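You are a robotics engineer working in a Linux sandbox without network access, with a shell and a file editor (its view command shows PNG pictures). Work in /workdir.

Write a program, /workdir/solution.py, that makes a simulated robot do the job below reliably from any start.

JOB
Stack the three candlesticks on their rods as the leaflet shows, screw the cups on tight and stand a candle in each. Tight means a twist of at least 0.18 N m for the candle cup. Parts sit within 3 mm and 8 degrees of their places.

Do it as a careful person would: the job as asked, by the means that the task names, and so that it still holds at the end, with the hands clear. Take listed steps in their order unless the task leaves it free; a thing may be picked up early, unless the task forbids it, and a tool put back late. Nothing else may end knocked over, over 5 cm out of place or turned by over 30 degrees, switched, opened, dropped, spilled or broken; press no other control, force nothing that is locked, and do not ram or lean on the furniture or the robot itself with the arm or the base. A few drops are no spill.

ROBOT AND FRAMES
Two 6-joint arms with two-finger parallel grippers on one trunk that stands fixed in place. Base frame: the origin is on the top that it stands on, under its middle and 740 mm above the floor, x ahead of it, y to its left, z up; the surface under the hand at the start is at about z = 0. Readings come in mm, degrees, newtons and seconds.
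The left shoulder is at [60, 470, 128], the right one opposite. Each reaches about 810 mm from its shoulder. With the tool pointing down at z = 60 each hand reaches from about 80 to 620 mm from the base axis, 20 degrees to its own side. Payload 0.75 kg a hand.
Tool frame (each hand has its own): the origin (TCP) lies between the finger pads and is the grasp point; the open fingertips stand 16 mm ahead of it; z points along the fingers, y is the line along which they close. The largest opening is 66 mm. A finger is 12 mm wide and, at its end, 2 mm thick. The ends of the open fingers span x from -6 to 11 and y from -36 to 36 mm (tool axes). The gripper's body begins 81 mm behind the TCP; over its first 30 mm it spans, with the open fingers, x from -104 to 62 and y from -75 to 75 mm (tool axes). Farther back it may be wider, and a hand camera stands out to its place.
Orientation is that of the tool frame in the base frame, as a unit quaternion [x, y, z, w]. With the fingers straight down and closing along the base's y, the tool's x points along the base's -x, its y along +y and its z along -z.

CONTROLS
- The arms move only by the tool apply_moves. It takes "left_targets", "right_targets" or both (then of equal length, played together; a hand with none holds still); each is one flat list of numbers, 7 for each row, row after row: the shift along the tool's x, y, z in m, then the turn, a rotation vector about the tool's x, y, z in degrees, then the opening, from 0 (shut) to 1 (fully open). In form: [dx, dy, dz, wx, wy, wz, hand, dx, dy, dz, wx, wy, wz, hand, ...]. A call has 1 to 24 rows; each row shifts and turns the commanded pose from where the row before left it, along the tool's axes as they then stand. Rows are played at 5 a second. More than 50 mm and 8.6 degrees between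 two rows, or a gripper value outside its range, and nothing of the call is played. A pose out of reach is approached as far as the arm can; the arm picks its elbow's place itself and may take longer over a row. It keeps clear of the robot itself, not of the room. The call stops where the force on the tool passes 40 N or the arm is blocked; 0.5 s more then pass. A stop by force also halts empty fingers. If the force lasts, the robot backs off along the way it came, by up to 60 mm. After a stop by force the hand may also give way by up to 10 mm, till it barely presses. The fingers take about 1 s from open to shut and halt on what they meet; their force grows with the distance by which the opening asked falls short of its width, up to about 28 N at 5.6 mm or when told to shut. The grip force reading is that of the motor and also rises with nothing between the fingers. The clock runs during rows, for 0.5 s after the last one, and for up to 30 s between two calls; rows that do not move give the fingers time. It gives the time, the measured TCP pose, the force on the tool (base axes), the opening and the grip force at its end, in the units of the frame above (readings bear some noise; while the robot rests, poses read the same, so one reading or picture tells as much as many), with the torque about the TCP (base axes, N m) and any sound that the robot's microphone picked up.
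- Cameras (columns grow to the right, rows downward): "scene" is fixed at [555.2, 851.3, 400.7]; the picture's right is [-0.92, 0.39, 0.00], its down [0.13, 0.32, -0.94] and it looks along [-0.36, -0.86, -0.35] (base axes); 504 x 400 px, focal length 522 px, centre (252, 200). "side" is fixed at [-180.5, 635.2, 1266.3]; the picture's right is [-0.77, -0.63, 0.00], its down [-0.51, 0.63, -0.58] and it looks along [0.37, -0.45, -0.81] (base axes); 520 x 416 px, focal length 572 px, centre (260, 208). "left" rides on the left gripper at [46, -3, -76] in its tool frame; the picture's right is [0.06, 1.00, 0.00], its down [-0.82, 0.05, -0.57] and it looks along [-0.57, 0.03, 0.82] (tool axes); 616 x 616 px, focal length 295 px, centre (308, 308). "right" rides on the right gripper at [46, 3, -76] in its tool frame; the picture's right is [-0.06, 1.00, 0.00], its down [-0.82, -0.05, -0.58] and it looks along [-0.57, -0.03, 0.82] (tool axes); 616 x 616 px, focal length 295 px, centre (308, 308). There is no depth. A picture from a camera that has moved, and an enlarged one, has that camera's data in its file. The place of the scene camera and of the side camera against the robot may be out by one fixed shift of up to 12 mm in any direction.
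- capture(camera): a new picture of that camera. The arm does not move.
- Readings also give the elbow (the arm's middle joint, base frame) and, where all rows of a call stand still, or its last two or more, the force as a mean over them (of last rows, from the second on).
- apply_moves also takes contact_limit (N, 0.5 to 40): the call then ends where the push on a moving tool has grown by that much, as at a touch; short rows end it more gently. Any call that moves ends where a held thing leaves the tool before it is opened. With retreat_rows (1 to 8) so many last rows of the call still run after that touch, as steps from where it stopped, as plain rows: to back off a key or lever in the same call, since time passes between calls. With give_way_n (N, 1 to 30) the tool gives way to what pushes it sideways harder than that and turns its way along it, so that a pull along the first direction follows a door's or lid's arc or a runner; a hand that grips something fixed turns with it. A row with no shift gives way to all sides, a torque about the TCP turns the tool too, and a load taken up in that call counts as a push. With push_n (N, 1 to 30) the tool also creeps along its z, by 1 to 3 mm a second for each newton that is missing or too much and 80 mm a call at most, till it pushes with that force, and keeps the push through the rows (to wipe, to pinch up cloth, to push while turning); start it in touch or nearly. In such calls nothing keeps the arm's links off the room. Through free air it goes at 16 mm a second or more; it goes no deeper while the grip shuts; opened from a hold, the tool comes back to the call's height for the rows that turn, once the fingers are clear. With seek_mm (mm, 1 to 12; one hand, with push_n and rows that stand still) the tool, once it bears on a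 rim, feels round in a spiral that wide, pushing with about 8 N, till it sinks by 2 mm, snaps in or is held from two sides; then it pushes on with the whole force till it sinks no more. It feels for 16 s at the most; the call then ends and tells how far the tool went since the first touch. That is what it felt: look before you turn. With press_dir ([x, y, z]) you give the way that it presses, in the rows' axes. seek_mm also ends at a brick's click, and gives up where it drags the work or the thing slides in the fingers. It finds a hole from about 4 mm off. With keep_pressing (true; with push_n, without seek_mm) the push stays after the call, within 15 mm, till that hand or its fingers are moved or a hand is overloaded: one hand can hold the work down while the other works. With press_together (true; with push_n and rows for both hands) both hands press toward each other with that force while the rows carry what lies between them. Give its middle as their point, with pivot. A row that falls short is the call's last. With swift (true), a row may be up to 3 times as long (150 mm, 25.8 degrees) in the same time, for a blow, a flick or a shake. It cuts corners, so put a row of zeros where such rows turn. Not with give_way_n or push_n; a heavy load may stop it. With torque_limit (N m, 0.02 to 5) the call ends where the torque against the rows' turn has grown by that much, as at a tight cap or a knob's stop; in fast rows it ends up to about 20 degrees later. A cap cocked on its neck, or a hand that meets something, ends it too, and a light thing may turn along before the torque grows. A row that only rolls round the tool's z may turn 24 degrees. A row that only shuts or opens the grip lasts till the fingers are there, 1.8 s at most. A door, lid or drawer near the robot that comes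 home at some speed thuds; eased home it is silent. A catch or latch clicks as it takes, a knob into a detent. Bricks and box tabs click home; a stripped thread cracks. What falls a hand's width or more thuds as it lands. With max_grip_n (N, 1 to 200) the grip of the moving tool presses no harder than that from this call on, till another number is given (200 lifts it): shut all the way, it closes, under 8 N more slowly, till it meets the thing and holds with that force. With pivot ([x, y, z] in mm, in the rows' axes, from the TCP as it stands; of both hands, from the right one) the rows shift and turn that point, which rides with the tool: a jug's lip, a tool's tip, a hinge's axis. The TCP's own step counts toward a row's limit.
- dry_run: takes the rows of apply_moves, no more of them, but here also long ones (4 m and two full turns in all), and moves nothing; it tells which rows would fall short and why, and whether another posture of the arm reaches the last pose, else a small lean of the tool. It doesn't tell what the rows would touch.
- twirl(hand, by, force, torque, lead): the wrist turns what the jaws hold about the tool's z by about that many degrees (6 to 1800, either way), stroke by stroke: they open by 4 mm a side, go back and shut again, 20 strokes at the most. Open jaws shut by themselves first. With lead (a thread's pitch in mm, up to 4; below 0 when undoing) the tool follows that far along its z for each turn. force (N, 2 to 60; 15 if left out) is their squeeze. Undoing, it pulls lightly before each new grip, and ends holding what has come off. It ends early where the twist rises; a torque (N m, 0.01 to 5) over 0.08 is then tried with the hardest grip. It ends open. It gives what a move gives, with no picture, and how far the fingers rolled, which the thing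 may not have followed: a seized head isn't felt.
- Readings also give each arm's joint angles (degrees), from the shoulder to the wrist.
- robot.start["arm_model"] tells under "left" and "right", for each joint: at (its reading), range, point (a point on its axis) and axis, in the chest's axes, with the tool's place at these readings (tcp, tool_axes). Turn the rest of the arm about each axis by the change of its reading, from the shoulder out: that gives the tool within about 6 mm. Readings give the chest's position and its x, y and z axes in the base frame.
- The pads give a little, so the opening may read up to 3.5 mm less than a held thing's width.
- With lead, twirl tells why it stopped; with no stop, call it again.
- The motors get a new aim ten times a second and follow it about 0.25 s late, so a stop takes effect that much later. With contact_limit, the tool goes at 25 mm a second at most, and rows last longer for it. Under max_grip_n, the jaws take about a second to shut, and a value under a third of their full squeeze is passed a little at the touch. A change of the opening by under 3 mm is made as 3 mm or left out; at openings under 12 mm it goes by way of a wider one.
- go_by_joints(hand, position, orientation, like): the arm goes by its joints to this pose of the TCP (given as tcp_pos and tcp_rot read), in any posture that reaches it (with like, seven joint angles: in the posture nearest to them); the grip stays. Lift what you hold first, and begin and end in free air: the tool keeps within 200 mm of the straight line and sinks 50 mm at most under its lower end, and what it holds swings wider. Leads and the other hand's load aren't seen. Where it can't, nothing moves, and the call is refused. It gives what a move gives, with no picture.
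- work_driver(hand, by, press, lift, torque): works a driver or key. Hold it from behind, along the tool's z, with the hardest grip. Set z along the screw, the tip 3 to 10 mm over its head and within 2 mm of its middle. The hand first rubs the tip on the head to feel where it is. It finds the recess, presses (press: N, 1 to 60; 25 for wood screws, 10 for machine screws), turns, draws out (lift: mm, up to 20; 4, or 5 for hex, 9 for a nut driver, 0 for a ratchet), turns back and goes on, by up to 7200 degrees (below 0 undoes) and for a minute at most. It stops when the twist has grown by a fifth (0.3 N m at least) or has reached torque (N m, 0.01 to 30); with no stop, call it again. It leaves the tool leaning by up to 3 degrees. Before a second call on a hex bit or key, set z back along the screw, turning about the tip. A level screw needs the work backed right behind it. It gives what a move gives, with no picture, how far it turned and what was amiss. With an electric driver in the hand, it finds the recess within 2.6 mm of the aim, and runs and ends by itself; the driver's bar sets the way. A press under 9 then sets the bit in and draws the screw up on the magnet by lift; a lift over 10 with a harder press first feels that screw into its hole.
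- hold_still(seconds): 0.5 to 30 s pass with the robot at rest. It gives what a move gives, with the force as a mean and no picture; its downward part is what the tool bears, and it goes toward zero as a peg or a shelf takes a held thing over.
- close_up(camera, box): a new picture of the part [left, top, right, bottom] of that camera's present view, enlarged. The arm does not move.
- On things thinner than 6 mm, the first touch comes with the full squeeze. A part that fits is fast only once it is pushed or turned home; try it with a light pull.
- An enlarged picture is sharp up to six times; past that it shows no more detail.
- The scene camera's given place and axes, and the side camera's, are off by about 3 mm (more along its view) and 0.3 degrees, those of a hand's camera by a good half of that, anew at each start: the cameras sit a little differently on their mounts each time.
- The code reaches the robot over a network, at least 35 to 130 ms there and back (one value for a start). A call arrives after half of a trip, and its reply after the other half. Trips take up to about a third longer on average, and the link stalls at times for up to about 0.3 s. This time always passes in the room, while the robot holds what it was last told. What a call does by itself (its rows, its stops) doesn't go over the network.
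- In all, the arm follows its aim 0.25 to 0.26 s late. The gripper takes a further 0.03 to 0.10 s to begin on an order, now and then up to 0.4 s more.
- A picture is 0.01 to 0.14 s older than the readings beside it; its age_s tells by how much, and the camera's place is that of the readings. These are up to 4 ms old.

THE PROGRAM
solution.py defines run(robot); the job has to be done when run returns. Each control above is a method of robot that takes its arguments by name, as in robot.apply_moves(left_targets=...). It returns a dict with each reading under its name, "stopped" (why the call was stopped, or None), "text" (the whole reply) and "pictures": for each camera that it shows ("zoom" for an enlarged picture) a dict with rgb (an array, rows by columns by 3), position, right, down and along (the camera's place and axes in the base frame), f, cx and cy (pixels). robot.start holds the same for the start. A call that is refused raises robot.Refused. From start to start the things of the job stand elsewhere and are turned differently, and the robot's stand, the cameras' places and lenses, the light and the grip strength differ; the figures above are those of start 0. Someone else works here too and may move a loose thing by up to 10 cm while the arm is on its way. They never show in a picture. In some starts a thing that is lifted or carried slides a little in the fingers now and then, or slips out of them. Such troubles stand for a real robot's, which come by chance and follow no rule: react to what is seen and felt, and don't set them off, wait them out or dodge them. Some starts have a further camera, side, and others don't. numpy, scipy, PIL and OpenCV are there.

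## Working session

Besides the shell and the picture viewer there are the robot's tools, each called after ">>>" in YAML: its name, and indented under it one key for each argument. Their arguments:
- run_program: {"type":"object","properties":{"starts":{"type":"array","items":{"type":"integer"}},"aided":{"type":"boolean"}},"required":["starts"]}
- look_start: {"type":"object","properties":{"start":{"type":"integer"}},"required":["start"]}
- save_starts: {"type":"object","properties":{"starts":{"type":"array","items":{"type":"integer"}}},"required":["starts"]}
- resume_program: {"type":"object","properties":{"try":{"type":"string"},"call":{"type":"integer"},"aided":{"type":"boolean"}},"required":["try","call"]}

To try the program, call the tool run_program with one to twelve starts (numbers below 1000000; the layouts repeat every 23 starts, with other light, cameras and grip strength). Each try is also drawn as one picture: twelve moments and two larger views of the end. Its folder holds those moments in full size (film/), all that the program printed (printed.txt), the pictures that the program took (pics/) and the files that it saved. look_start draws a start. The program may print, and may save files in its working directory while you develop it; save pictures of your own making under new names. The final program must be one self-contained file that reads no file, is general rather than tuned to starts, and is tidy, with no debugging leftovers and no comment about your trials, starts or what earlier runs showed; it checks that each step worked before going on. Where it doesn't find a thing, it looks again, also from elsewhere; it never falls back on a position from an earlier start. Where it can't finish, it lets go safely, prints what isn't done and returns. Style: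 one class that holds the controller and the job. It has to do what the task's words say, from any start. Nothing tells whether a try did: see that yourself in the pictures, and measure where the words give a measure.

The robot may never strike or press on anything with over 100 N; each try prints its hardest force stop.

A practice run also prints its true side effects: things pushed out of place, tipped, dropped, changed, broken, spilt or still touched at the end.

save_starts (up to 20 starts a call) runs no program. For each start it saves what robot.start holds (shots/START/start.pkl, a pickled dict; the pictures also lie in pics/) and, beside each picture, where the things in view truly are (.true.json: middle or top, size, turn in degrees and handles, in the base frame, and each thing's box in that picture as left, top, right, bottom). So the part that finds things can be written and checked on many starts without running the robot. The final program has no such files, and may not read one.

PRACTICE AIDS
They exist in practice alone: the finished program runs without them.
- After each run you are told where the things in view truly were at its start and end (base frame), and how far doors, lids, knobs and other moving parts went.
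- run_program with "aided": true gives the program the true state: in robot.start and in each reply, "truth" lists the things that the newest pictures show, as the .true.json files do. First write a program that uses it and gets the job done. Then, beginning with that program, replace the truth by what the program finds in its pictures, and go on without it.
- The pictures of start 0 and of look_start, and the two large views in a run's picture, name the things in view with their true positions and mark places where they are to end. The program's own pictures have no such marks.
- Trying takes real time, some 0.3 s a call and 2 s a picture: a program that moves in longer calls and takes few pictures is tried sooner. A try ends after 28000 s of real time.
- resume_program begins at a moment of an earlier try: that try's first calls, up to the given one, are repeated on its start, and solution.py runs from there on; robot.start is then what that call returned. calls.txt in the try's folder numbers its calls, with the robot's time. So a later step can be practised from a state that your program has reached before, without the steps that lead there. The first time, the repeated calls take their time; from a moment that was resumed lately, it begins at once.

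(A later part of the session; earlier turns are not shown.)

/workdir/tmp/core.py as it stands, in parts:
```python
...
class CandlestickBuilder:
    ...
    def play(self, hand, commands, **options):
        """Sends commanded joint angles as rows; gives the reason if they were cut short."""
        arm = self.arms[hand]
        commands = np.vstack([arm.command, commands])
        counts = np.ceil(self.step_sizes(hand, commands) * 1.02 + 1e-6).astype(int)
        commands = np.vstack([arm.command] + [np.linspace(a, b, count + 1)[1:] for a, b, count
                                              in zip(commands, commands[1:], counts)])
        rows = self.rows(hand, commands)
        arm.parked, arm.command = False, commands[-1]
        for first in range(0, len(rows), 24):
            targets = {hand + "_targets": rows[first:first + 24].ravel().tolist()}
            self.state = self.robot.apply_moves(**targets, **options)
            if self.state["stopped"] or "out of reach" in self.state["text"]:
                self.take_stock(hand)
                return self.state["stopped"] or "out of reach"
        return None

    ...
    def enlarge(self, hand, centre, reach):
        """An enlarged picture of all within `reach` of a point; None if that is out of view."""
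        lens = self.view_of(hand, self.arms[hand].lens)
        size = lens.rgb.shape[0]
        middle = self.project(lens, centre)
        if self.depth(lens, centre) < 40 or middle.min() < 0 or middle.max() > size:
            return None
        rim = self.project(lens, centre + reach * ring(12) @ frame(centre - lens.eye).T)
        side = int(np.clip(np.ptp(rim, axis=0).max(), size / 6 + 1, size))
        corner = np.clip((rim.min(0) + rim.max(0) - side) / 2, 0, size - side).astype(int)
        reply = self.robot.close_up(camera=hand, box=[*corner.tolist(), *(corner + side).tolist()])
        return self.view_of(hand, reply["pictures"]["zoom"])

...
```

View /workdir/runs/051_start313/film.png

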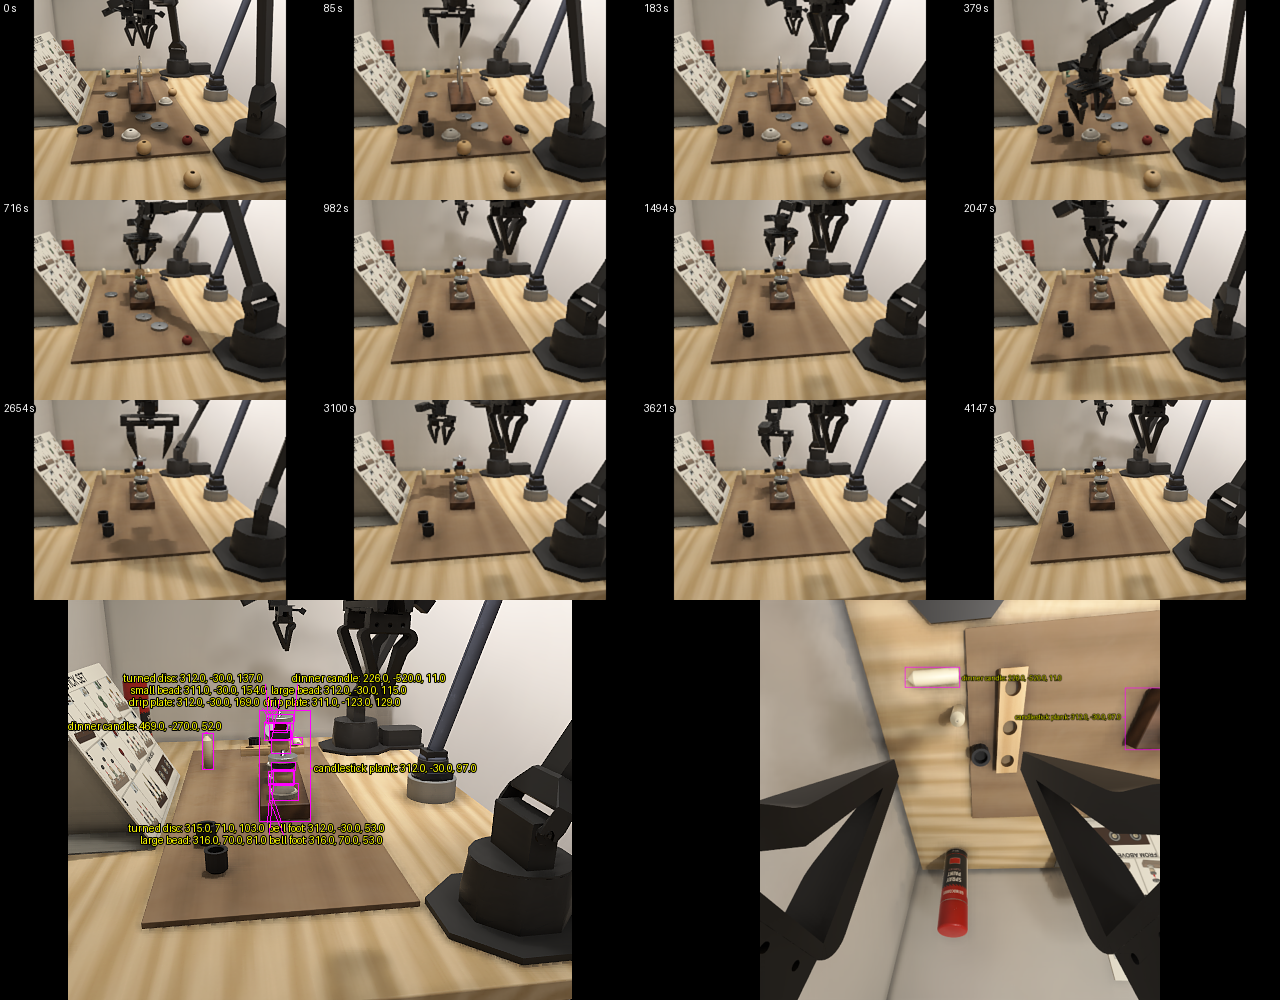

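View /workdir/runs/051_start314/film.png

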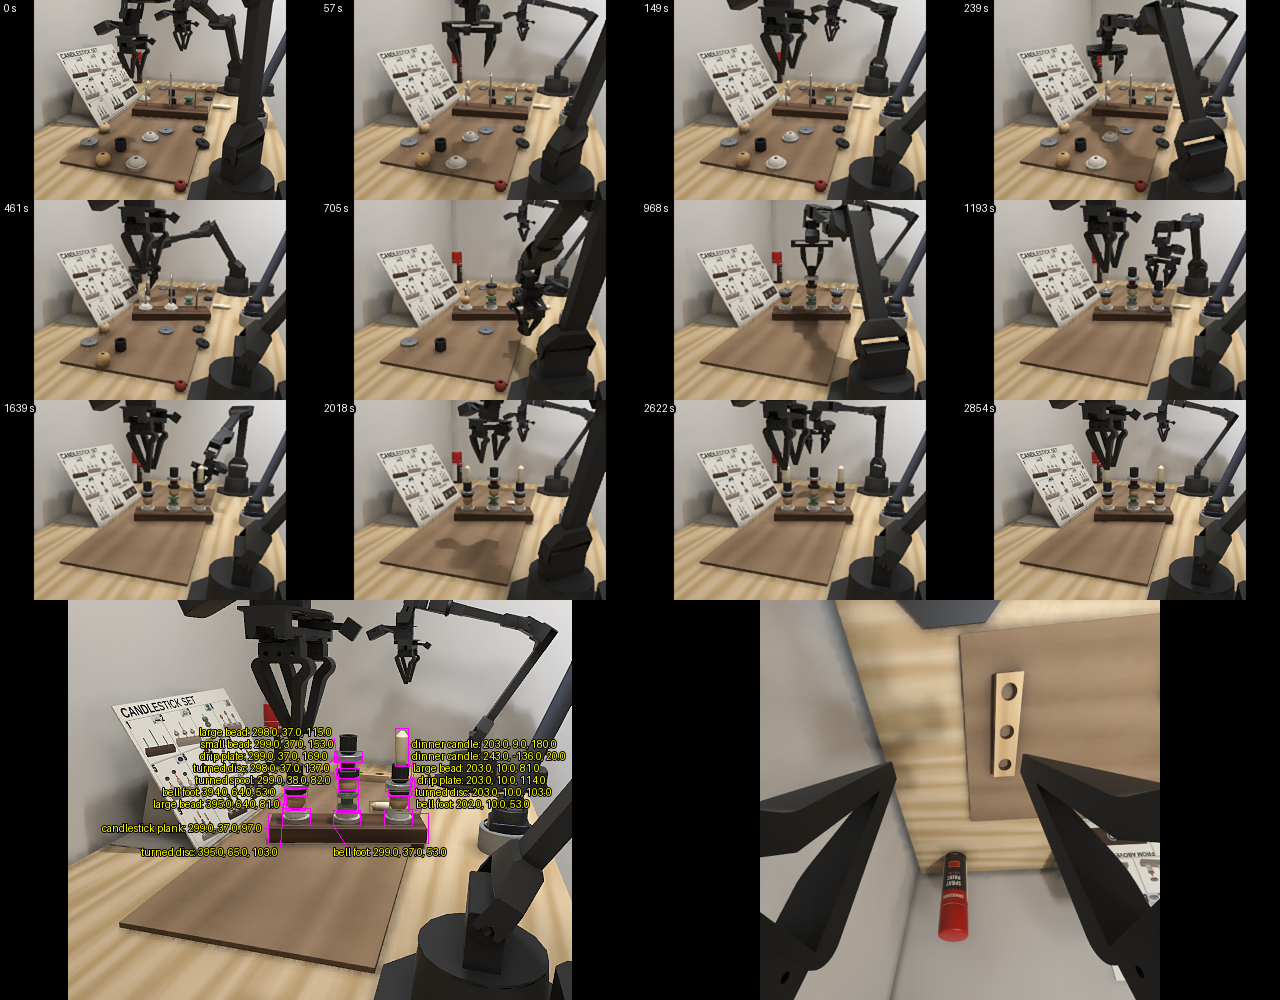

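```bash
cd /workdir; cat src/55_find.py src/70_job.py
```

```text
    # ---- Finding things ------------------------------------------------------------------

    def vantages(self, point, height, hands=SIDE):
        """Postures that show a point from close by, each next one from a new side."""
        options = []
        for hand, tilt in product(hands, (0, 20, 35)):
            load = self.hold("disc", tilt)
            ways = self.ways(hand, load, point + UP * height, UP, 0, self.obstacles())
            options += [way for way in ways if way.cost < 9]
        chosen = []
        for way in options:
            way.eye = way.position + way.rotation @ self.arms[way.hand].eye
        while options and len(chosen) < 3:
            chosen.append(min(options, key=lambda way: way.cost + sum(
                20 * np.exp(-np.linalg.norm(way.eye - other.eye) / 35) for other in chosen)))
        return chosen

    def sight_part(self, hand, part):
        """Fits a loose part's pose near where it was, or else in any posture a little way off."""
        axes = np.vstack([part.axis, self.postures(part.kind)])
        return (self.inspect(hand, part.kind, part.centre, cone(part.axis, 9, 7), 10, 0.3, 0.1)
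                or self.inspect(hand, part.kind, part.centre, axes, 22, 0.24, 0.1))

    def sight_last(self, hand, rod):
        """Fits the pose of the last part that was put on a rod."""
        kind, centre = rod.stack[-1].kind, self.on_axis(rod, rod.stack[-1].height)
        return (self.inspect(hand, kind, centre, [UP], 6, 0.26, 0.3, upright=True)
                or self.inspect(hand, kind, centre, [UP], 20, 0.19, 0.3, upright=True))

    def sight_rod(self, hand, rod, reach):
        fit = self.inspect(hand, "rod", rod.tip, [UP], reach, 0.25, upright=True, scales=(1,))
        return fit if fit and abs(fit.centre[2] - rod.tip[2]) < 12 else None

    def find_top(self, hand, rod):
        """Where the top of a rod, or of what covers it, is seen to be; None if it is not seen."""
        if self.stack_top(rod) > rod.tip[2]:
            fit = self.sight_last(hand, rod)
            top = fit and fit.centre + UP * HALF[fit.kind]
        else:
            fit = self.sight_rod(hand, rod, 6) or self.sight_rod(hand, rod, 20)
            ray = fit and fit.centre - fit.view.eye
            top = fit and fit.view.eye + ray * (rod.tip[2] - fit.view.eye[2]) / ray[2]
        if fit:
            self.move_rod(rod, top)
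        return top

    def top_views(self, rod, height):
        return self.vantages(self.on_axis(rod, max(self.stack_top(rod), rod.tip[2])), height)

    def measure_rods(self):
        """Sights the rods' tips from several sides, and calibrates the arms on them too."""
        groups = [Record(kind="rod", centre=rod.tip, axis=UP, sightings=[]) for rod in self.rods]
        for hand, (rod, group) in product(SIDE, zip(self.rods, groups)):
            for way in self.vantages(rod.tip, 45, [hand]):
                self.travel(hand, way.q)
                group.sightings += filter(None, [self.sight_rod(hand, rod, 9)])
        groups = [group for group in groups if len(group.sightings) > 1]
        self.adjust(self.groups + groups)
        for rod, group in product(self.rods, groups):
            if np.linalg.norm(group.centre - rod.tip) < 20:
                self.move_rod(rod, group.centre)
        self.rods_known = len(groups) == len(self.rods)

    def adopt(self, sighting):
        """Takes a part that was seen into the list of loose parts."""
        part = Record(kind=sighting.kind, misses=0)
        self.note(part, sighting)
        self.parts.append(part)
        return part

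    def note(self, part, sighting):
        """Takes over a part's pose, as upright or as lying level if it nearly is."""
        part.centre, part.axis = sighting.centre.copy(), sighting.axis
        if part.axis[2] > np.cos(np.radians(4)):
            part.axis = UP
        elif abs(part.axis[2]) < np.sin(np.radians(3)):
            part.axis = unit(part.axis * [1, 1, 0])
        part.centre[2] = max(part.centre[2], self.resting_height(part.kind, part.axis) - 2)

    def forget(self, part):
        self.parts = [other for other in self.parts if other is not part]

    def missing(self, kind):
        """How many parts of a kind are unaccounted for; one that keeps failing may be false."""
        known = [part for part in self.parts if part.misses < 2]
        known += [part for rod in self.rods for part in rod.stack]
        return COUNT[kind] - sum(part.kind == kind for part in known)

    def survey(self):
        """Looks the table over, calibrates the arms and finds the parts and the rods."""
        views, sightings, self.parts, self.groups = [], [], [], []
        for hand in SIDE:
            self.sync(hand)
            self.park(hand)
        for hand in SIDE:
            first = []
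            for lookout in LOOKOUTS[-1::-3]:
                self.travel(hand, self.lookout(hand, *lookout))
                first.append(self.capture(hand))
            self.calibrate_camera(hand, first)
            for lookout in LOOKOUTS:
                self.travel(hand, self.lookout(hand, *lookout))
                views.append(self.capture(hand))
                sightings += self.spot(views[-1], COUNT)
        groups = self.calibrate_arms(sightings)
        self.map_table(views)
        if not self.map_plank(views):
            self.find_rods()
        for group in groups:
            if group.support > 0.25 and self.missing(group.kind) > 0 and self.plausible(group):
                self.groups.append(group)
                self.adopt(group)
        self.measure_rods()
        for part, group in zip(self.parts, self.groups):
            self.note(part, group)
        for group in groups:
            if self.missing(group.kind) > 0 and self.plausible(group):
                self.search([group.kind], group.centre, everywhere=False)
        self.search(COUNT)

    def fresh_lookouts(self):
        """Postures near the lookouts, a new choice each time, that keep clear of everything."""
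        for hand, lookout in product(SIDE, LOOKOUTS):
            shift = self.random.uniform(-1, 1, 5) * [25, 25, 0, 25, 0] - [0, 0, 25, 0, 0]
            goal = self.lookout(hand, *(lookout + shift))
            for _ in range(5):
                if self.clearance(hand, goal[None], FULL_GAP, self.obstacles())[0][0] > 25:
                    yield hand, goal
                    break
                goal = self.raised(hand, goal, 30)

    def look_from(self, hand, goal):
        self.arms[hand].gap = FULL_GAP
        self.travel(hand, goal)
        return self.capture(hand)

    def confirmed(self, fit):
        """Whether a part that was seen from afar shows from close by too."""
        for way in (self.vantages(fit.centre, 90) or self.vantages(fit.centre, 180))[:2]:
            self.travel(way.hand, way.q)
            if self.sight_part(way.hand, fit):
                return True
        return False

    def search(self, kinds, near=None, everywhere=True):
        """Looks for missing parts, first near a point and then from all the lookouts."""
        postures = [(way.hand, way.q) for height in (120, 190) if near is not None
                    for way in self.vantages(near * [1, 1, 0], height)[:2 + everywhere]]
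        for hand, goal in chain(postures, self.fresh_lookouts() if everywhere else []):
            kinds = [kind for kind in kinds if self.missing(kind) > 0]
            if not kinds:
                return
            prisms = self.obstacles()

            def unexplained(point):
                on_plank = distances(point * [1, 1, 0], self.plank)[0] < 5
                return distances(point, prisms).min() > 0 and (on_plank or not 45 < point[2] < 70)

            view = self.look_from(hand, goal)
            for fit in self.spot(view, kinds, unexplained, (MAT_TOP, PLANK_TOP)):
                if (fit.score > 0.28 and self.missing(fit.kind) > 0 and self.plausible(fit)
                        and self.confirmed(fit)):
                    self.adopt(fit)

    def sight_rods(self):
        """Looks at the top of each rod; tells whether enough were seen to know where all are."""
        seen = {}
        for number, rod in enumerate(self.rods):
            for way in self.top_views(rod, 60):
                self.travel(way.hand, way.q)
                if self.find_top(way.hand, rod) is not None:
                    seen[number] = rod.tip
                    break
        if len(seen) == 2:
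            spacing, first = np.polyfit(list(seen), list(seen.values()), 1)
            for number, rod in enumerate(self.rods):
                self.move_rod(rod, first + spacing * number)
        return len(seen) >= 2

    def find_rods(self):
        """Finds the rods anew, and if they are not near their old places, the plank first."""
        if not self.rods or not self.sight_rods():
            views = [self.look_from(hand, goal) for hand, goal in self.fresh_lookouts()]
            if not self.map_plank(views) or not self.sight_rods():
                raise RuntimeError("the plank with its rods was not found")
        self.rods_known = True

    # ---- The job -------------------------------------------------------------------------

    def move_one(self, kind, rods):
        """Takes one part of a kind to one of the rods, or to a spot on the way there."""
        if not any(part.kind == kind for part in self.parts):
            raise RuntimeError(f"no loose {kind} was found")
        part, rod, picking, fitting = self.next_move(kind, rods)
        easiest = min(picking.values(), default=120)
        if easiest > 25 and self.slide_out(part, easiest):
            return
        cost, key = self.cheapest(picking, fitting)
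        spot = None
        if cost > 25:
            relay_cost, relay_key, *relay_spot = self.relay(part, picking, fitting)
            if relay_cost + 10 < cost:
                key, spot = relay_key, relay_spot
        part.misses += 1
        if key is None:
            raise RuntimeError(f"a {kind} is out of reach")
        hand, tilt = key
        self.pick(hand, part, tilt)
        if spot:
            self.set_down(hand, *spot)
        elif kind == "cup":
            self.screw_on(hand, rod)
        else:
            self.put_on(hand, rod)
        self.chosen, self.shunned = [], self.shunned if spot else []

    def regroup(self):
        """After a setback: frees the hands and finds what is no longer where it was."""
        self.free_hands()
        if not self.rods_known:
            self.find_rods()
        while self.lost:
            self.retrieve(*self.lost.pop())
        for rod in self.rods:
            if any(part.loose for part in rod.stack):
                self.screw_on_again(rod)

    def retrieve(self, kind, near):
        """Looks for a missing part on the table, and then on the rods that are due to get one."""
        self.search([kind], near)
        for rod in self.open_places(kind, dict(STEPS)[kind]):
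            if self.missing(kind) > 0 and self.sits(kind, rod) and kind == "cup":
                rod.stack[-1].loose, rod.stack[-1].start = True, rod.stack[-1].height + 5

    def free_hands(self):
        for hand, arm in self.arms.items():
            if arm.load:
                self.put_aside(hand)

    def persist(self, action, tries):
        """Repeats an action, through setbacks, until it has nothing left to do."""
        for _ in range(tries):
            try:
                if not action():
                    return True
            except self.robot.Refused as refusal:
                print(f"Setback: {refusal}")
                for hand in SIDE:
                    self.sync(hand)
            except RuntimeError as setback:
                print(f"Setback: {setback}.")
            except (ValueError, IndexError, cv2.error) as error:
                print(f"Setback: a measurement could not be worked out ({error}).")
            self.chosen, self.shunned = [], self.shunned + self.chosen
        return False

    def open_places(self, kind, numbers):
        rods = [self.rods[i] for i in numbers]
        return [rod for rod in rods if all(part.kind != kind for part in rod.stack)]

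    def advance(self, kind, numbers):
        """Works on a step of the leaflet; tells whether there was anything left to do."""
        if not any(part.kind == kind and part.misses % 3 != 2 for part in self.parts):
            self.lost = self.lost or [(kind, None)]
        self.regroup()
        rods = self.open_places(kind, numbers)
        if rods:
            outer = [rod for rod in rods if rod is not self.rods[1]]
            self.move_one(kind, outer if outer and kind == "candle" else rods)
        return bool(rods)

    def build(self):
        """Does the whole job, or as much of it as can be done in order."""
        steps = list(STEPS)
        if self.persist(self.survey, 2):
            self.persist(self.draw_plank, 2)
            for kind, numbers in STEPS:
                if not self.persist(partial(self.advance, kind, numbers), 16 + 4 * len(numbers)):
                    break
                steps.pop(0)
        self.persist(self.free_hands, 3)
        for hand in SIDE:
            self.persist(partial(self.park, hand), 2)
        for kind, numbers in steps:
            count = len(self.open_places(kind, numbers) if self.rods else numbers)
            print(f"Not done: {count} of {len(numbers)} in the step '{kind}'.")
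```

```bash
cd /workdir; cat src/50_plan.py; awk '$2>760 && $2<1000' runs/051_start313/calls.txt | tr '\n' ';' | sed 's/apply_moves/m/g; s/close_up/Z/g; s/ s / /g' | cut -c1-3500; ls runs/051_start313/pics | sed -n 1,6p
```

```text
    # ---- Keeping clear of things ---------------------------------------------------------

    @staticmethod
    def finger_balls(gap):
        right = FINGER + [0, gap / 2, 0, 0]
        return np.vstack([right, right * [1, -1, 1, 1]])

    @staticmethod
    def load_balls(load):
        radius, half = RADIUS[load.kind], HALF[load.kind]
        size = min(radius, half)
        offsets = np.vstack([ring(6) * (radius - size), np.linspace(-UP, UP, 5) * (half - size)])
        return np.c_[load.centre + offsets @ frame(load.axis).T, np.full(len(offsets), size)]

    def clearance(self, hand, q, gap, prisms, load=None):
        """For each posture, how far the arm keeps from the prisms, and how far from the ground.

        All but the fingers and the load count as thicker than they are.
        """
        held = [self.load_balls(load)] if load else []
        balls = np.vstack([self.finger_balls(gap), *held, BODY])
        position, rotation = self.pose(hand, q)
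        elbow, wrist, nominal, _ = self.links(hand, q)
        forearm = wrist[:, None] + (elbow - wrist)[:, None] * FOREARM_BALLS[:, :1]
        points = position[:, None] + balls[:, :3] @ np.swapaxes(rotation, 1, 2)
        points = np.hstack([points, forearm])
        radii = np.r_[balls[:, 3], FOREARM_BALLS[:, 1]]
        berth = BERTH * (np.arange(len(radii)) >= len(balls) - len(BODY))
        near = prisms[(distances(position, prisms).min(0) < 330) | (prisms[:, 2] > 400)]
        own_base = distances(points + (nominal - position)[:, None], KEEP_OUT[hand])[..., 0]
        free = np.minimum(distances(points, near).min(-1, initial=999) - berth, own_base) - radii
        mat = self.mat + [0, 0, 0, 4, 0, 0, 0, 0]  # Its edges are known to a few millimetres.
        ground = np.minimum(distances(points, mat)[..., 0], points[..., 2]) - radii
        return free.min(1), (ground - 4 * (radii > 10)).min(1)

    @staticmethod
    def off_base(hand, position):
        """How far a hand that is close by its arm's base has to draw away from it as it rises."""
        offset = (position - SHOULDER[hand]) * [1, 1, 0]
        distance = np.linalg.norm(offset, axis=-1, keepdims=True)
        return unit(offset) * np.clip((195 - distance) / 45, 0, 1.3)

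    def raised(self, hand, q, rise):
        """A posture with the wrist higher up, drawn in as far as its reach needs."""
        _, wrist, _, rotation = self.links(hand, q)
        offset = wrist + UP * rise - SHOULDER[hand]
        span = max(585, np.linalg.norm(wrist - SHOULDER[hand]))
        offset[:2] *= min(1, np.sqrt(max(span**2 - offset[2] ** 2, 1)) / np.hypot(*offset[:2]))
        q = self.angles(hand, SHOULDER[hand] + offset + rotation[:, 2] * TOOL, rotation)
        return np.clip(q, LOW[hand], HIGH[hand])

    def route(self, hand, goal):
        """The corners of a short joint path to a posture that keeps clear of everything."""
        arm, start, prisms = self.arms[hand], self.arms[hand].aim, self.obstacles()
        best, rises = None, (0, 40, 90, 150, 230)
        for up, down in sorted(product(rises, rises), key=sum):
            corners = [start, self.raised(hand, start, up), self.raised(hand, goal, down), goal]
            path = np.vstack([start, self.paced(hand, corners, 0.45, ease=False)])
            gap = self.finger_gap(hand)
            free = np.minimum(*self.clearance(hand, path, gap, prisms, arm.load))
            run = np.r_[0, np.cumsum(self.step_sizes(hand, path))] * 12
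            need = np.minimum(np.minimum(free[0] + run, free[-1] + run[-1] - run), 32) - 2
            lack = (need - free).max()
            if best is None or lack < best[0] - 1:
                best = lack, corners[1:]
            if lack <= 0:
                break
        return best[1]

    def travel(self, hand, goal):
        """Takes a hand to a posture, with the other one out of its way."""
        for other, arm in self.arms.items():
            if other != hand and not arm.parked:
                self.park(other)
        self.go(hand, goal)

    def go(self, hand, goal):
        """Takes a hand to a posture, and checks that it got there."""
        self.arms[hand].trim = np.zeros(3)
        for _ in range(3):
            stopped = self.drive(hand, self.route(hand, goal))
            if not stopped and np.linalg.norm(self.tool(hand)[0] - self.pose(hand, goal)[0]) < 22:
                return
            self.recover(hand)
        raise RuntimeError(f"the {hand} arm is blocked")

    def recover(self, hand):
        """After a stop: rises a little, makes the command known again and checks on the load."""
        self.set_gap(hand, self.arms[hand].gap)
        position, rotation = self.tool(hand)
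        self.line(hand, position + UP * 20, rotation)
        self.sync(hand)
        self.check_load(hand)

    def check_load(self, hand):
        arm = self.arms[hand]
        if arm.load and not self.holds(hand, arm.load.kind):
            kind, arm.load = arm.load.kind, None
            self.lose(kind, self.tool(hand)[0], f"slipped out of the {hand} hand")

    def lose(self, kind, point, how):
        """Notes where a part was last known to be, and breaks off what was being done with it."""
        self.lost.append((kind, point))
        raise RuntimeError(f"a {kind} {how}")

    def lookout(self, hand, x, y, z, heading, lean):
        position = np.array([x, y * SIDE[hand], z], float)
        return self.solve(hand, position, facing_down(heading * SIDE[hand], lean))[0]

    def park(self, hand):
        self.go(hand, self.lookout(hand, *PARKING))
        self.arms[hand].parked = True

    # ---- Choosing how to hold things -----------------------------------------------------

    @staticmethod
    def hold(kind, tilt):
        """A part's pose in the tool's axes, when held at that tilt."""
        height, reach = GRIP[kind] if abs(tilt) < 120 else (0, 9)
        axis = facing_down(0, tilt)[2]
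        pad = np.array([0 if kind == "cup" else PAD_X, 0, reach])
        return Record(kind=kind, axis=axis, centre=pad - axis * height)

    @staticmethod
    def opening(kind):
        return min(2 * RADIUS[kind] + (22 if kind == "cup" else 14), FULL_GAP)

    def way_out(self, hand, position, rotation):
        """The direction in which open fingers leave a part: up, and away from a base close by."""
        out, closing = UP + self.off_base(hand, position), rotation[..., 1]
        return unit(out - closing * (out * closing).sum(-1, keepdims=True))

    @staticmethod
    def carrying(load, centre, axis, like):
        """The tool pose, turned least from `like`, that puts a load at a pose."""
        rotation = swing(like @ load.axis, axis) @ like
        return centre - rotation @ load.centre, rotation

    def ways(self, hand, load, centre, axis, rise, prisms, slack=0.0):
        """The ways round in which a hand can bring a load to a pose from above, best first."""
        rotation = frame(axis) @ turn(2, np.radians(np.arange(0, 360, 7.5))) @ frame(load.axis).T
        position = centre - rotation @ load.centre
        above = position + self.way_out(hand, position, rotation) * rise
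        q, usable = self.solve(hand, np.stack([position, above]), np.stack([rotation] * 2), slack)
        kept = np.nonzero(usable.all(0) & (rotation[:, 2, 2] < -0.3))[0]
        if not len(kept):
            return []
        q, gap = q[:, kept], self.opening(load.kind)
        free, ground = (values.reshape(2, -1).min(0)
                        for values in self.clearance(hand, q.reshape(-1, 6), gap, prisms))
        spare = np.minimum(q - LOW[hand], HIGH[hand] - q).min((0, 2))
        cost = (40 * np.exp(-free / 6) + 4 * np.exp(-free / 25) + 3 * np.exp(-ground)
                + 3 * np.exp(-spare / 0.1) + q[0, :, 3] ** 2 + 0.25 * q[0, :, 5] ** 2
                + 3 * rotation[kept, 2, 1] ** 2
                + sum(12 * np.exp(-((q[0] - way.q) ** 2).sum(1) / 0.15)
                      for way in self.shunned if way.hand == hand))
        ways = [Record(hand=hand, position=position[kept[i]], rotation=rotation[kept[i]],
                       q=q[0, i], above=q[1, i], cost=cost[i])
                for i in np.argsort(cost) if cost[i] < 120]
        return list(dropwhile(partial(self.barred, gap), ways))

    def barred(self, gap, way):
        """Whether the robot, which keeps a hand off its own base, would cut a way short."""
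        hand, arm = way.hand, self.arms[way.hand]
        balls = np.vstack([self.finger_balls(gap), BODY])
        points = way.position + balls[:, :3] @ way.rotation.T
        if (distances(points, KEEP_OUT[hand])[:, 0] - balls[:, 3]).min() > 50:
            return False
        if not arm.load and abs(self.finger_gap(hand) - gap) > 3:
            self.set_gap(hand, gap)  # The robot judges by the fingers as they stand.
        descent = [q - self.lag(q, 0) for q in np.linspace(way.above, way.q, 5)]
        path = np.vstack([np.linspace(arm.command, self.raised(hand, way.above, 60), 8), descent])
        reply = self.robot.dry_run(**{hand + "_targets": self.rows(hand, path).ravel().tolist()})
        return "fall short" in reply["text"]

    def choose(self, ways, task):
        """The best of the ways; it is noted, to be shunned if a setback follows."""
        if not ways:
            raise RuntimeError(f"there is no way to {task}")
        self.chosen = ways[:1]
        return ways[0]

    def costs(self, kind, centre, axis, rise, prisms, tilts=TILTS):
        """The cost of holding a part at a pose, for each hand and tilt that can."""
        options = {(hand, tilt): self.ways(hand, self.hold(kind, tilt), centre, axis, rise, prisms)
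                   for hand in SIDE for tilt in tilts}
        return {key: ways[0].cost for key, ways in options.items() if ways}

    def seat(self, kind, rod):
        """A part's centre on a rod: where it comes to rest, and where it is about to go on."""
        rest = self.stack_top(rod) + HALF[kind] - CUP_DEPTH * (kind == "candle")
        entry = max(self.stack_top(rod), rod.tip[2]) + HALF[kind]
        return self.on_axis(rod, rest), self.on_axis(rod, entry)

    def fitting_ways(self, hand, load, rod, slack=0.0):
        """The ways round in which a hand can put a load on a rod."""
        rest, entry = self.seat(load.kind, rod)
        lowest = self.on_axis(rod, max(rest[2], self.lowest_release(load, rod)))
        rise = entry[2] - lowest[2] + 16
        return self.ways(hand, load, lowest, UP, rise, self.obstacles(rod), slack)

    @staticmethod
    def lowest_release(load, rod):
        """The height of a load's centre at which the rod's tip nears the palm."""
        return rod.tip[2] - (PALM - 7 + load.centre[2]) / max(-load.axis[2], 0.5)

    def fitting_costs(self, kind, rod):
        """The cost of putting a part on a rod, for each hand and tilt that can."""
        tilts = {"cup": (0,), "candle": (0, 10, 20, 30, 40)}.get(kind, (0, 10, 20, 30))
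        options = {(hand, tilt): self.fitting_ways(hand, self.hold(kind, tilt), rod)
                   for hand in SIDE for tilt in tilts}
        return {(hand, tilt): ways[0].cost + ((tilt - 17) / 14) ** 2
                for (hand, tilt), ways in options.items() if ways}

    def picking_costs(self, part):
        return self.costs(part.kind, part.centre, part.axis, HOVER, self.obstacles(part))

    @staticmethod
    def cheapest(first, second):
        """The least cost of one hold that does for two poses, and that hold."""
        return min(((first[key] + second[key], key) for key in first if key in second),
                   default=(1000, None))

    def free_spots(self, part, prisms):
        """Roomy, level places within easy reach of both hands, or else of one."""
        cells = self.cells[::4, ::4].reshape(-1, 2)
        cells = np.c_[cells, np.zeros(len(cells))][(abs(cells - [310, 0]) < [200, 420]).all(1)]
        room = distances(cells, prisms).min(1)
        edge = abs(distances(cells, self.mat + [0, 0, 900, 0, 0, 0, 0, 0])[:, 0])
        beyond = []
        for hand, side in SIDE.items():
            x, y, _ = (cells - SHOULDER[hand]).T
            beyond.append(np.maximum.reduce([np.hypot(x, y) - 570, -side * y * 0.33 - x, 0 * x]))
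        size = max(RADIUS[part.kind], HALF[part.kind] * (part.axis[2] < 0.7))
        left, spots = (room > size + 16) & (edge > size + 5), []
        for shares in [(1, 1)] * 6 + [(1, 0.1), (0.1, 1)] * 3:
            worth = np.where(left, np.minimum(room, 85) - np.dot(shares, beyond), -np.inf)
            if left.any():
                spots.append(cells[worth.argmax()])
                left &= np.linalg.norm(cells - spots[-1], axis=1) > 40
        return [spot + UP * self.floor(spot) for spot in spots]

    def relay(self, part, picking, fitting):
        """Where and how best to set a part down on its way: cost, hold, centre and axis."""
        kind, prisms, options = part.kind, self.obstacles(part), []
        spots = self.free_spots(part, prisms)
        for axes in ([UP], ring(8)):
            for spot, axis in product(spots, axes):
                centre = spot + UP * self.resting_height(kind, axis)
                there = self.costs(kind, centre, axis, HOVER, prisms)
                cost, key = self.cheapest(picking, there)
                slanted = [price + 20 for (_, tilt), price in there.items()
                           if 35 < abs(tilt) < 55 and axis[2] < 0.5]
                onward = min([self.cheapest(there, fitting)[0], *slanted])
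                options.append((cost + onward, key, centre, axis))
            if options and (part.axis[2] > 0.7 or min(option[0] for option in options) < 60):
                break
        return min(options, key=itemgetter(0), default=(1000, None, None, None))

    def next_move(self, kind, rods):
        """The part to take and its rod, by the pairing that is easiest as a whole."""
        parts = [part for part in self.parts if part.kind == kind]
        picking = [self.picking_costs(part) for part in parts]
        fitting = [self.fitting_costs(kind, rod) for rod in rods]
        table = np.array([[min(self.cheapest(a, b)[0], 25 + min(a.values(), default=200))
                           + 30 * part.misses for b in fitting] for a, part in zip(picking, parts)])
        i, j = min(zip(*linear_sum_assignment(table)), key=lambda pair: table[pair])
        return parts[i], rods[j], picking[i], fitting[j]
602 760.5 m;603 761.7 m;604 763.5 m;605 763.6 Z;606 765.0 m;607 765.2 dry_run;608 765.3 dry_run;609 765.4 dry_run;610 765.5 dry_run;611 765.6 dry_run;612 765.7 dry_run;613 765.8 dry_run;614 765.9 dry_run;615 769.3 m;616 774.3 m;617 774.4 Z;618 776.1 m;619 777.5 m;620 778.9 m;621 780.1 m;622 782.0 m;623 782.1 Z;624 786.4 m;625 786.5 Z;626 786.7 Z;627 788.4 m;628 789.8 m;629 791.2 m;630 792.8 m;631 794.6 m;632 796.2 m;633 797.6 m;634 798.4 m;635 799.6 m;636 801.6 m;637 801.7 Z;638 805.4 m;639 805.5 Z;640 807.4 m;641 808.8 m;642 810.1 m;643 811.9 m;644 813.7 m;645 813.8 Z;646 817.0 m;647 817.1 Z;648 817.3 Z;649 819.0 m;650 820.4 m;651 821.8 m;652 823.4 m;653 824.8 m;654 826.4 m;655 827.6 m;656 829.4 m;657 829.5 Z;658 832.4 m;659 832.5 Z;660 834.2 m;661 835.6 m;662 837.0 m;663 838.4 m;664 840.2 m;665 840.3 Z;666 844.1 m;667 844.2 Z;668 844.4 Z;669 846.2 m;670 847.6 m;671 849.0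 m;672 850.4 m;673 851.8 m;674 853.4 m;675 855.0 m;676 856.4 m;677 857.2 m;678 858.4 m;679 860.2 m;680 860.3 Z;681 864.7 m;682 869.5 m;683 869.6 Z;684 871.2 m;685 872.6 m;686 874.0 m;687 875.5 m;688 877.2 m;689 877.4 Z;690 881.1 m;691 881.2 Z;692 881.4 Z;693 883.0 m;694 884.4 m;695 885.8 m;696 887.4 m;697 888.8 m;698 890.2 m;699 891.6 m;700 893.0 m;701 893.8 m;702 895.0 m;703 896.8 m;704 896.9 Z;705 899.2 m;706 899.3 Z;707 899.5 Z;708 899.6 Z;709 904.3 m;710 904.4 Z;711 904.5 Z;712 904.7 Z;713 910.3 m;714 914.1 m;715 914.2 Z;716 914.4 Z;717 914.5 Z;718 918.2 m;719 922.0 m;720 922.1 Z;721 926.0 m;722 929.8 m;723 929.9 Z;724 932.0 m;725 932.1 Z;726 932.2 Z;727 935.9 m;728 940.9 m;729 941.0 Z;730 941.2 Z;731 946.2 m;732 951.6 m;733 952.8 m;734 952.9 Z;735 953.0 Z;736 958.5 m;737 959.3 m;738 959.5 capture;739 961.5 m;740 961.6 capture;741 963.5 m;742 963.6 capture;743 963.9 Z;744 967.1 m;745 967.2 capture;746 967.6 Z;747 971.3 m;748 976.3 m;749 976.4 capture;750 976.8 Z;751 981.9 m;752 987.3 m;753 988.5 m;754 988.6 capture;755 988.9 Z;756 994.4 m;757 995.5 m;758 998.0 m;759 998.0 capture;
000_left.json
000_left.png
000_right.json
000_right.png
000_scene.json
000_scene.png
```

```bash
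cd /workdir; export OMP_NUM_THREADS=1; ls runs/051_start313/pics | awk -F_ '{print $1}' | uniq | wc -l; ls runs/051_start313/pics/*.png | sed 's/.*\///' | sed -n '330,420p' | tr '\n' ' '; cat runs/051_start313/pics/300_*.json; cat tools/montage.py; awk '$4=="close_up"||$4=="capture"{n++; if($1>=680&&$1<=735) printf "%s:%d ", $1,n}' runs/051_start313/calls.txt
```

```text
1367
1417_right.png 1418_zoom.png 1421_right.png 1424_right.png 1427_right.png 1429_zoom.png 142_right.png 1430_zoom.png 1431_zoom.png 1433_zoom.png 1434_zoom.png 1435_zoom.png 1438_zoom.png 1439_zoom.png 1442_left.png 1443_zoom.png 1445_left.png 1446_zoom.png 1448_left.png 1450_left.png 1452_left.png 1454_left.png 1456_left.png 1457_zoom.png 1459_left.png 145_right.png 1460_zoom.png 1461_zoom.png 1462_zoom.png 1463_zoom.png 1465_left.png 1467_left.png 1470_left.png 1474_left.png 1477_right.png 1479_right.png 147_right.png 1480_zoom.png 1482_right.png 1484_right.png 1486_right.png 1488_right.png 1490_right.png 1491_zoom.png 1493_right.png 1495_right.png 1497_right.png 149_right.png 1500_right.png 1503_right.png 1505_zoom.png 1506_zoom.png 1507_zoom.png 1509_zoom.png 150_zoom.png 1510_zoom.png 1511_zoom.png 1514_zoom.png 1515_zoom.png 1518_left.png 1520_left.png 1522_left.png 1524_left.png 1526_left.png 1528_left.png 152_zoom.png 1530_left.png 1532_left.png 1533_zoom.png 1535_left.png 1536_zoom.png 153_zoom.png 1540_left.png 1543_left.png 1546_left.png 1549_right.png 154_zoom.png 1551_right.png 1552_zoom.png 1554_right.png 1556_right.png 1558_right.png 155_zoom.png 1560_right.png 1562_right.png 1564_right.png 1565_zoom.png 1567_right.png 156_zoom.png 1570_right.png 1573_right.png import sys
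from PIL import Image, ImageDraw
out=sys.argv[1]; cols=int(sys.argv[2]); w=int(sys.argv[3]); files=sys.argv[4:]
ims=[Image.open(f).convert('RGB') for f in files]
ims=[i.resize((w,int(i.height*w/i.width)),Image.LANCZOS) for i in ims]
h=max(i.height for i in ims)
rows=(len(ims)+cols-1)//cols
M=Image.new('RGB',(cols*w,rows*h))
for k,(i,f) in enumerate(zip(ims,files)):
    ImageDraw.Draw(i).text((3,3),f[-34:],fill=(255,0,255))
    M.paste(i,((k%cols)*w,(k//cols)*h))
M.save(out)
680:298 683:299 689:300 691:301 692:302 704:303 706:304 707:305 708:306 710:307 711:308 712:309 715:310 716:311 717:312 720:313 723:314 725:315 726:316 729:317 730:318 734:319 735:320 cat: 'runs/051_start313/pics/300_*.json': No such file or directory
```

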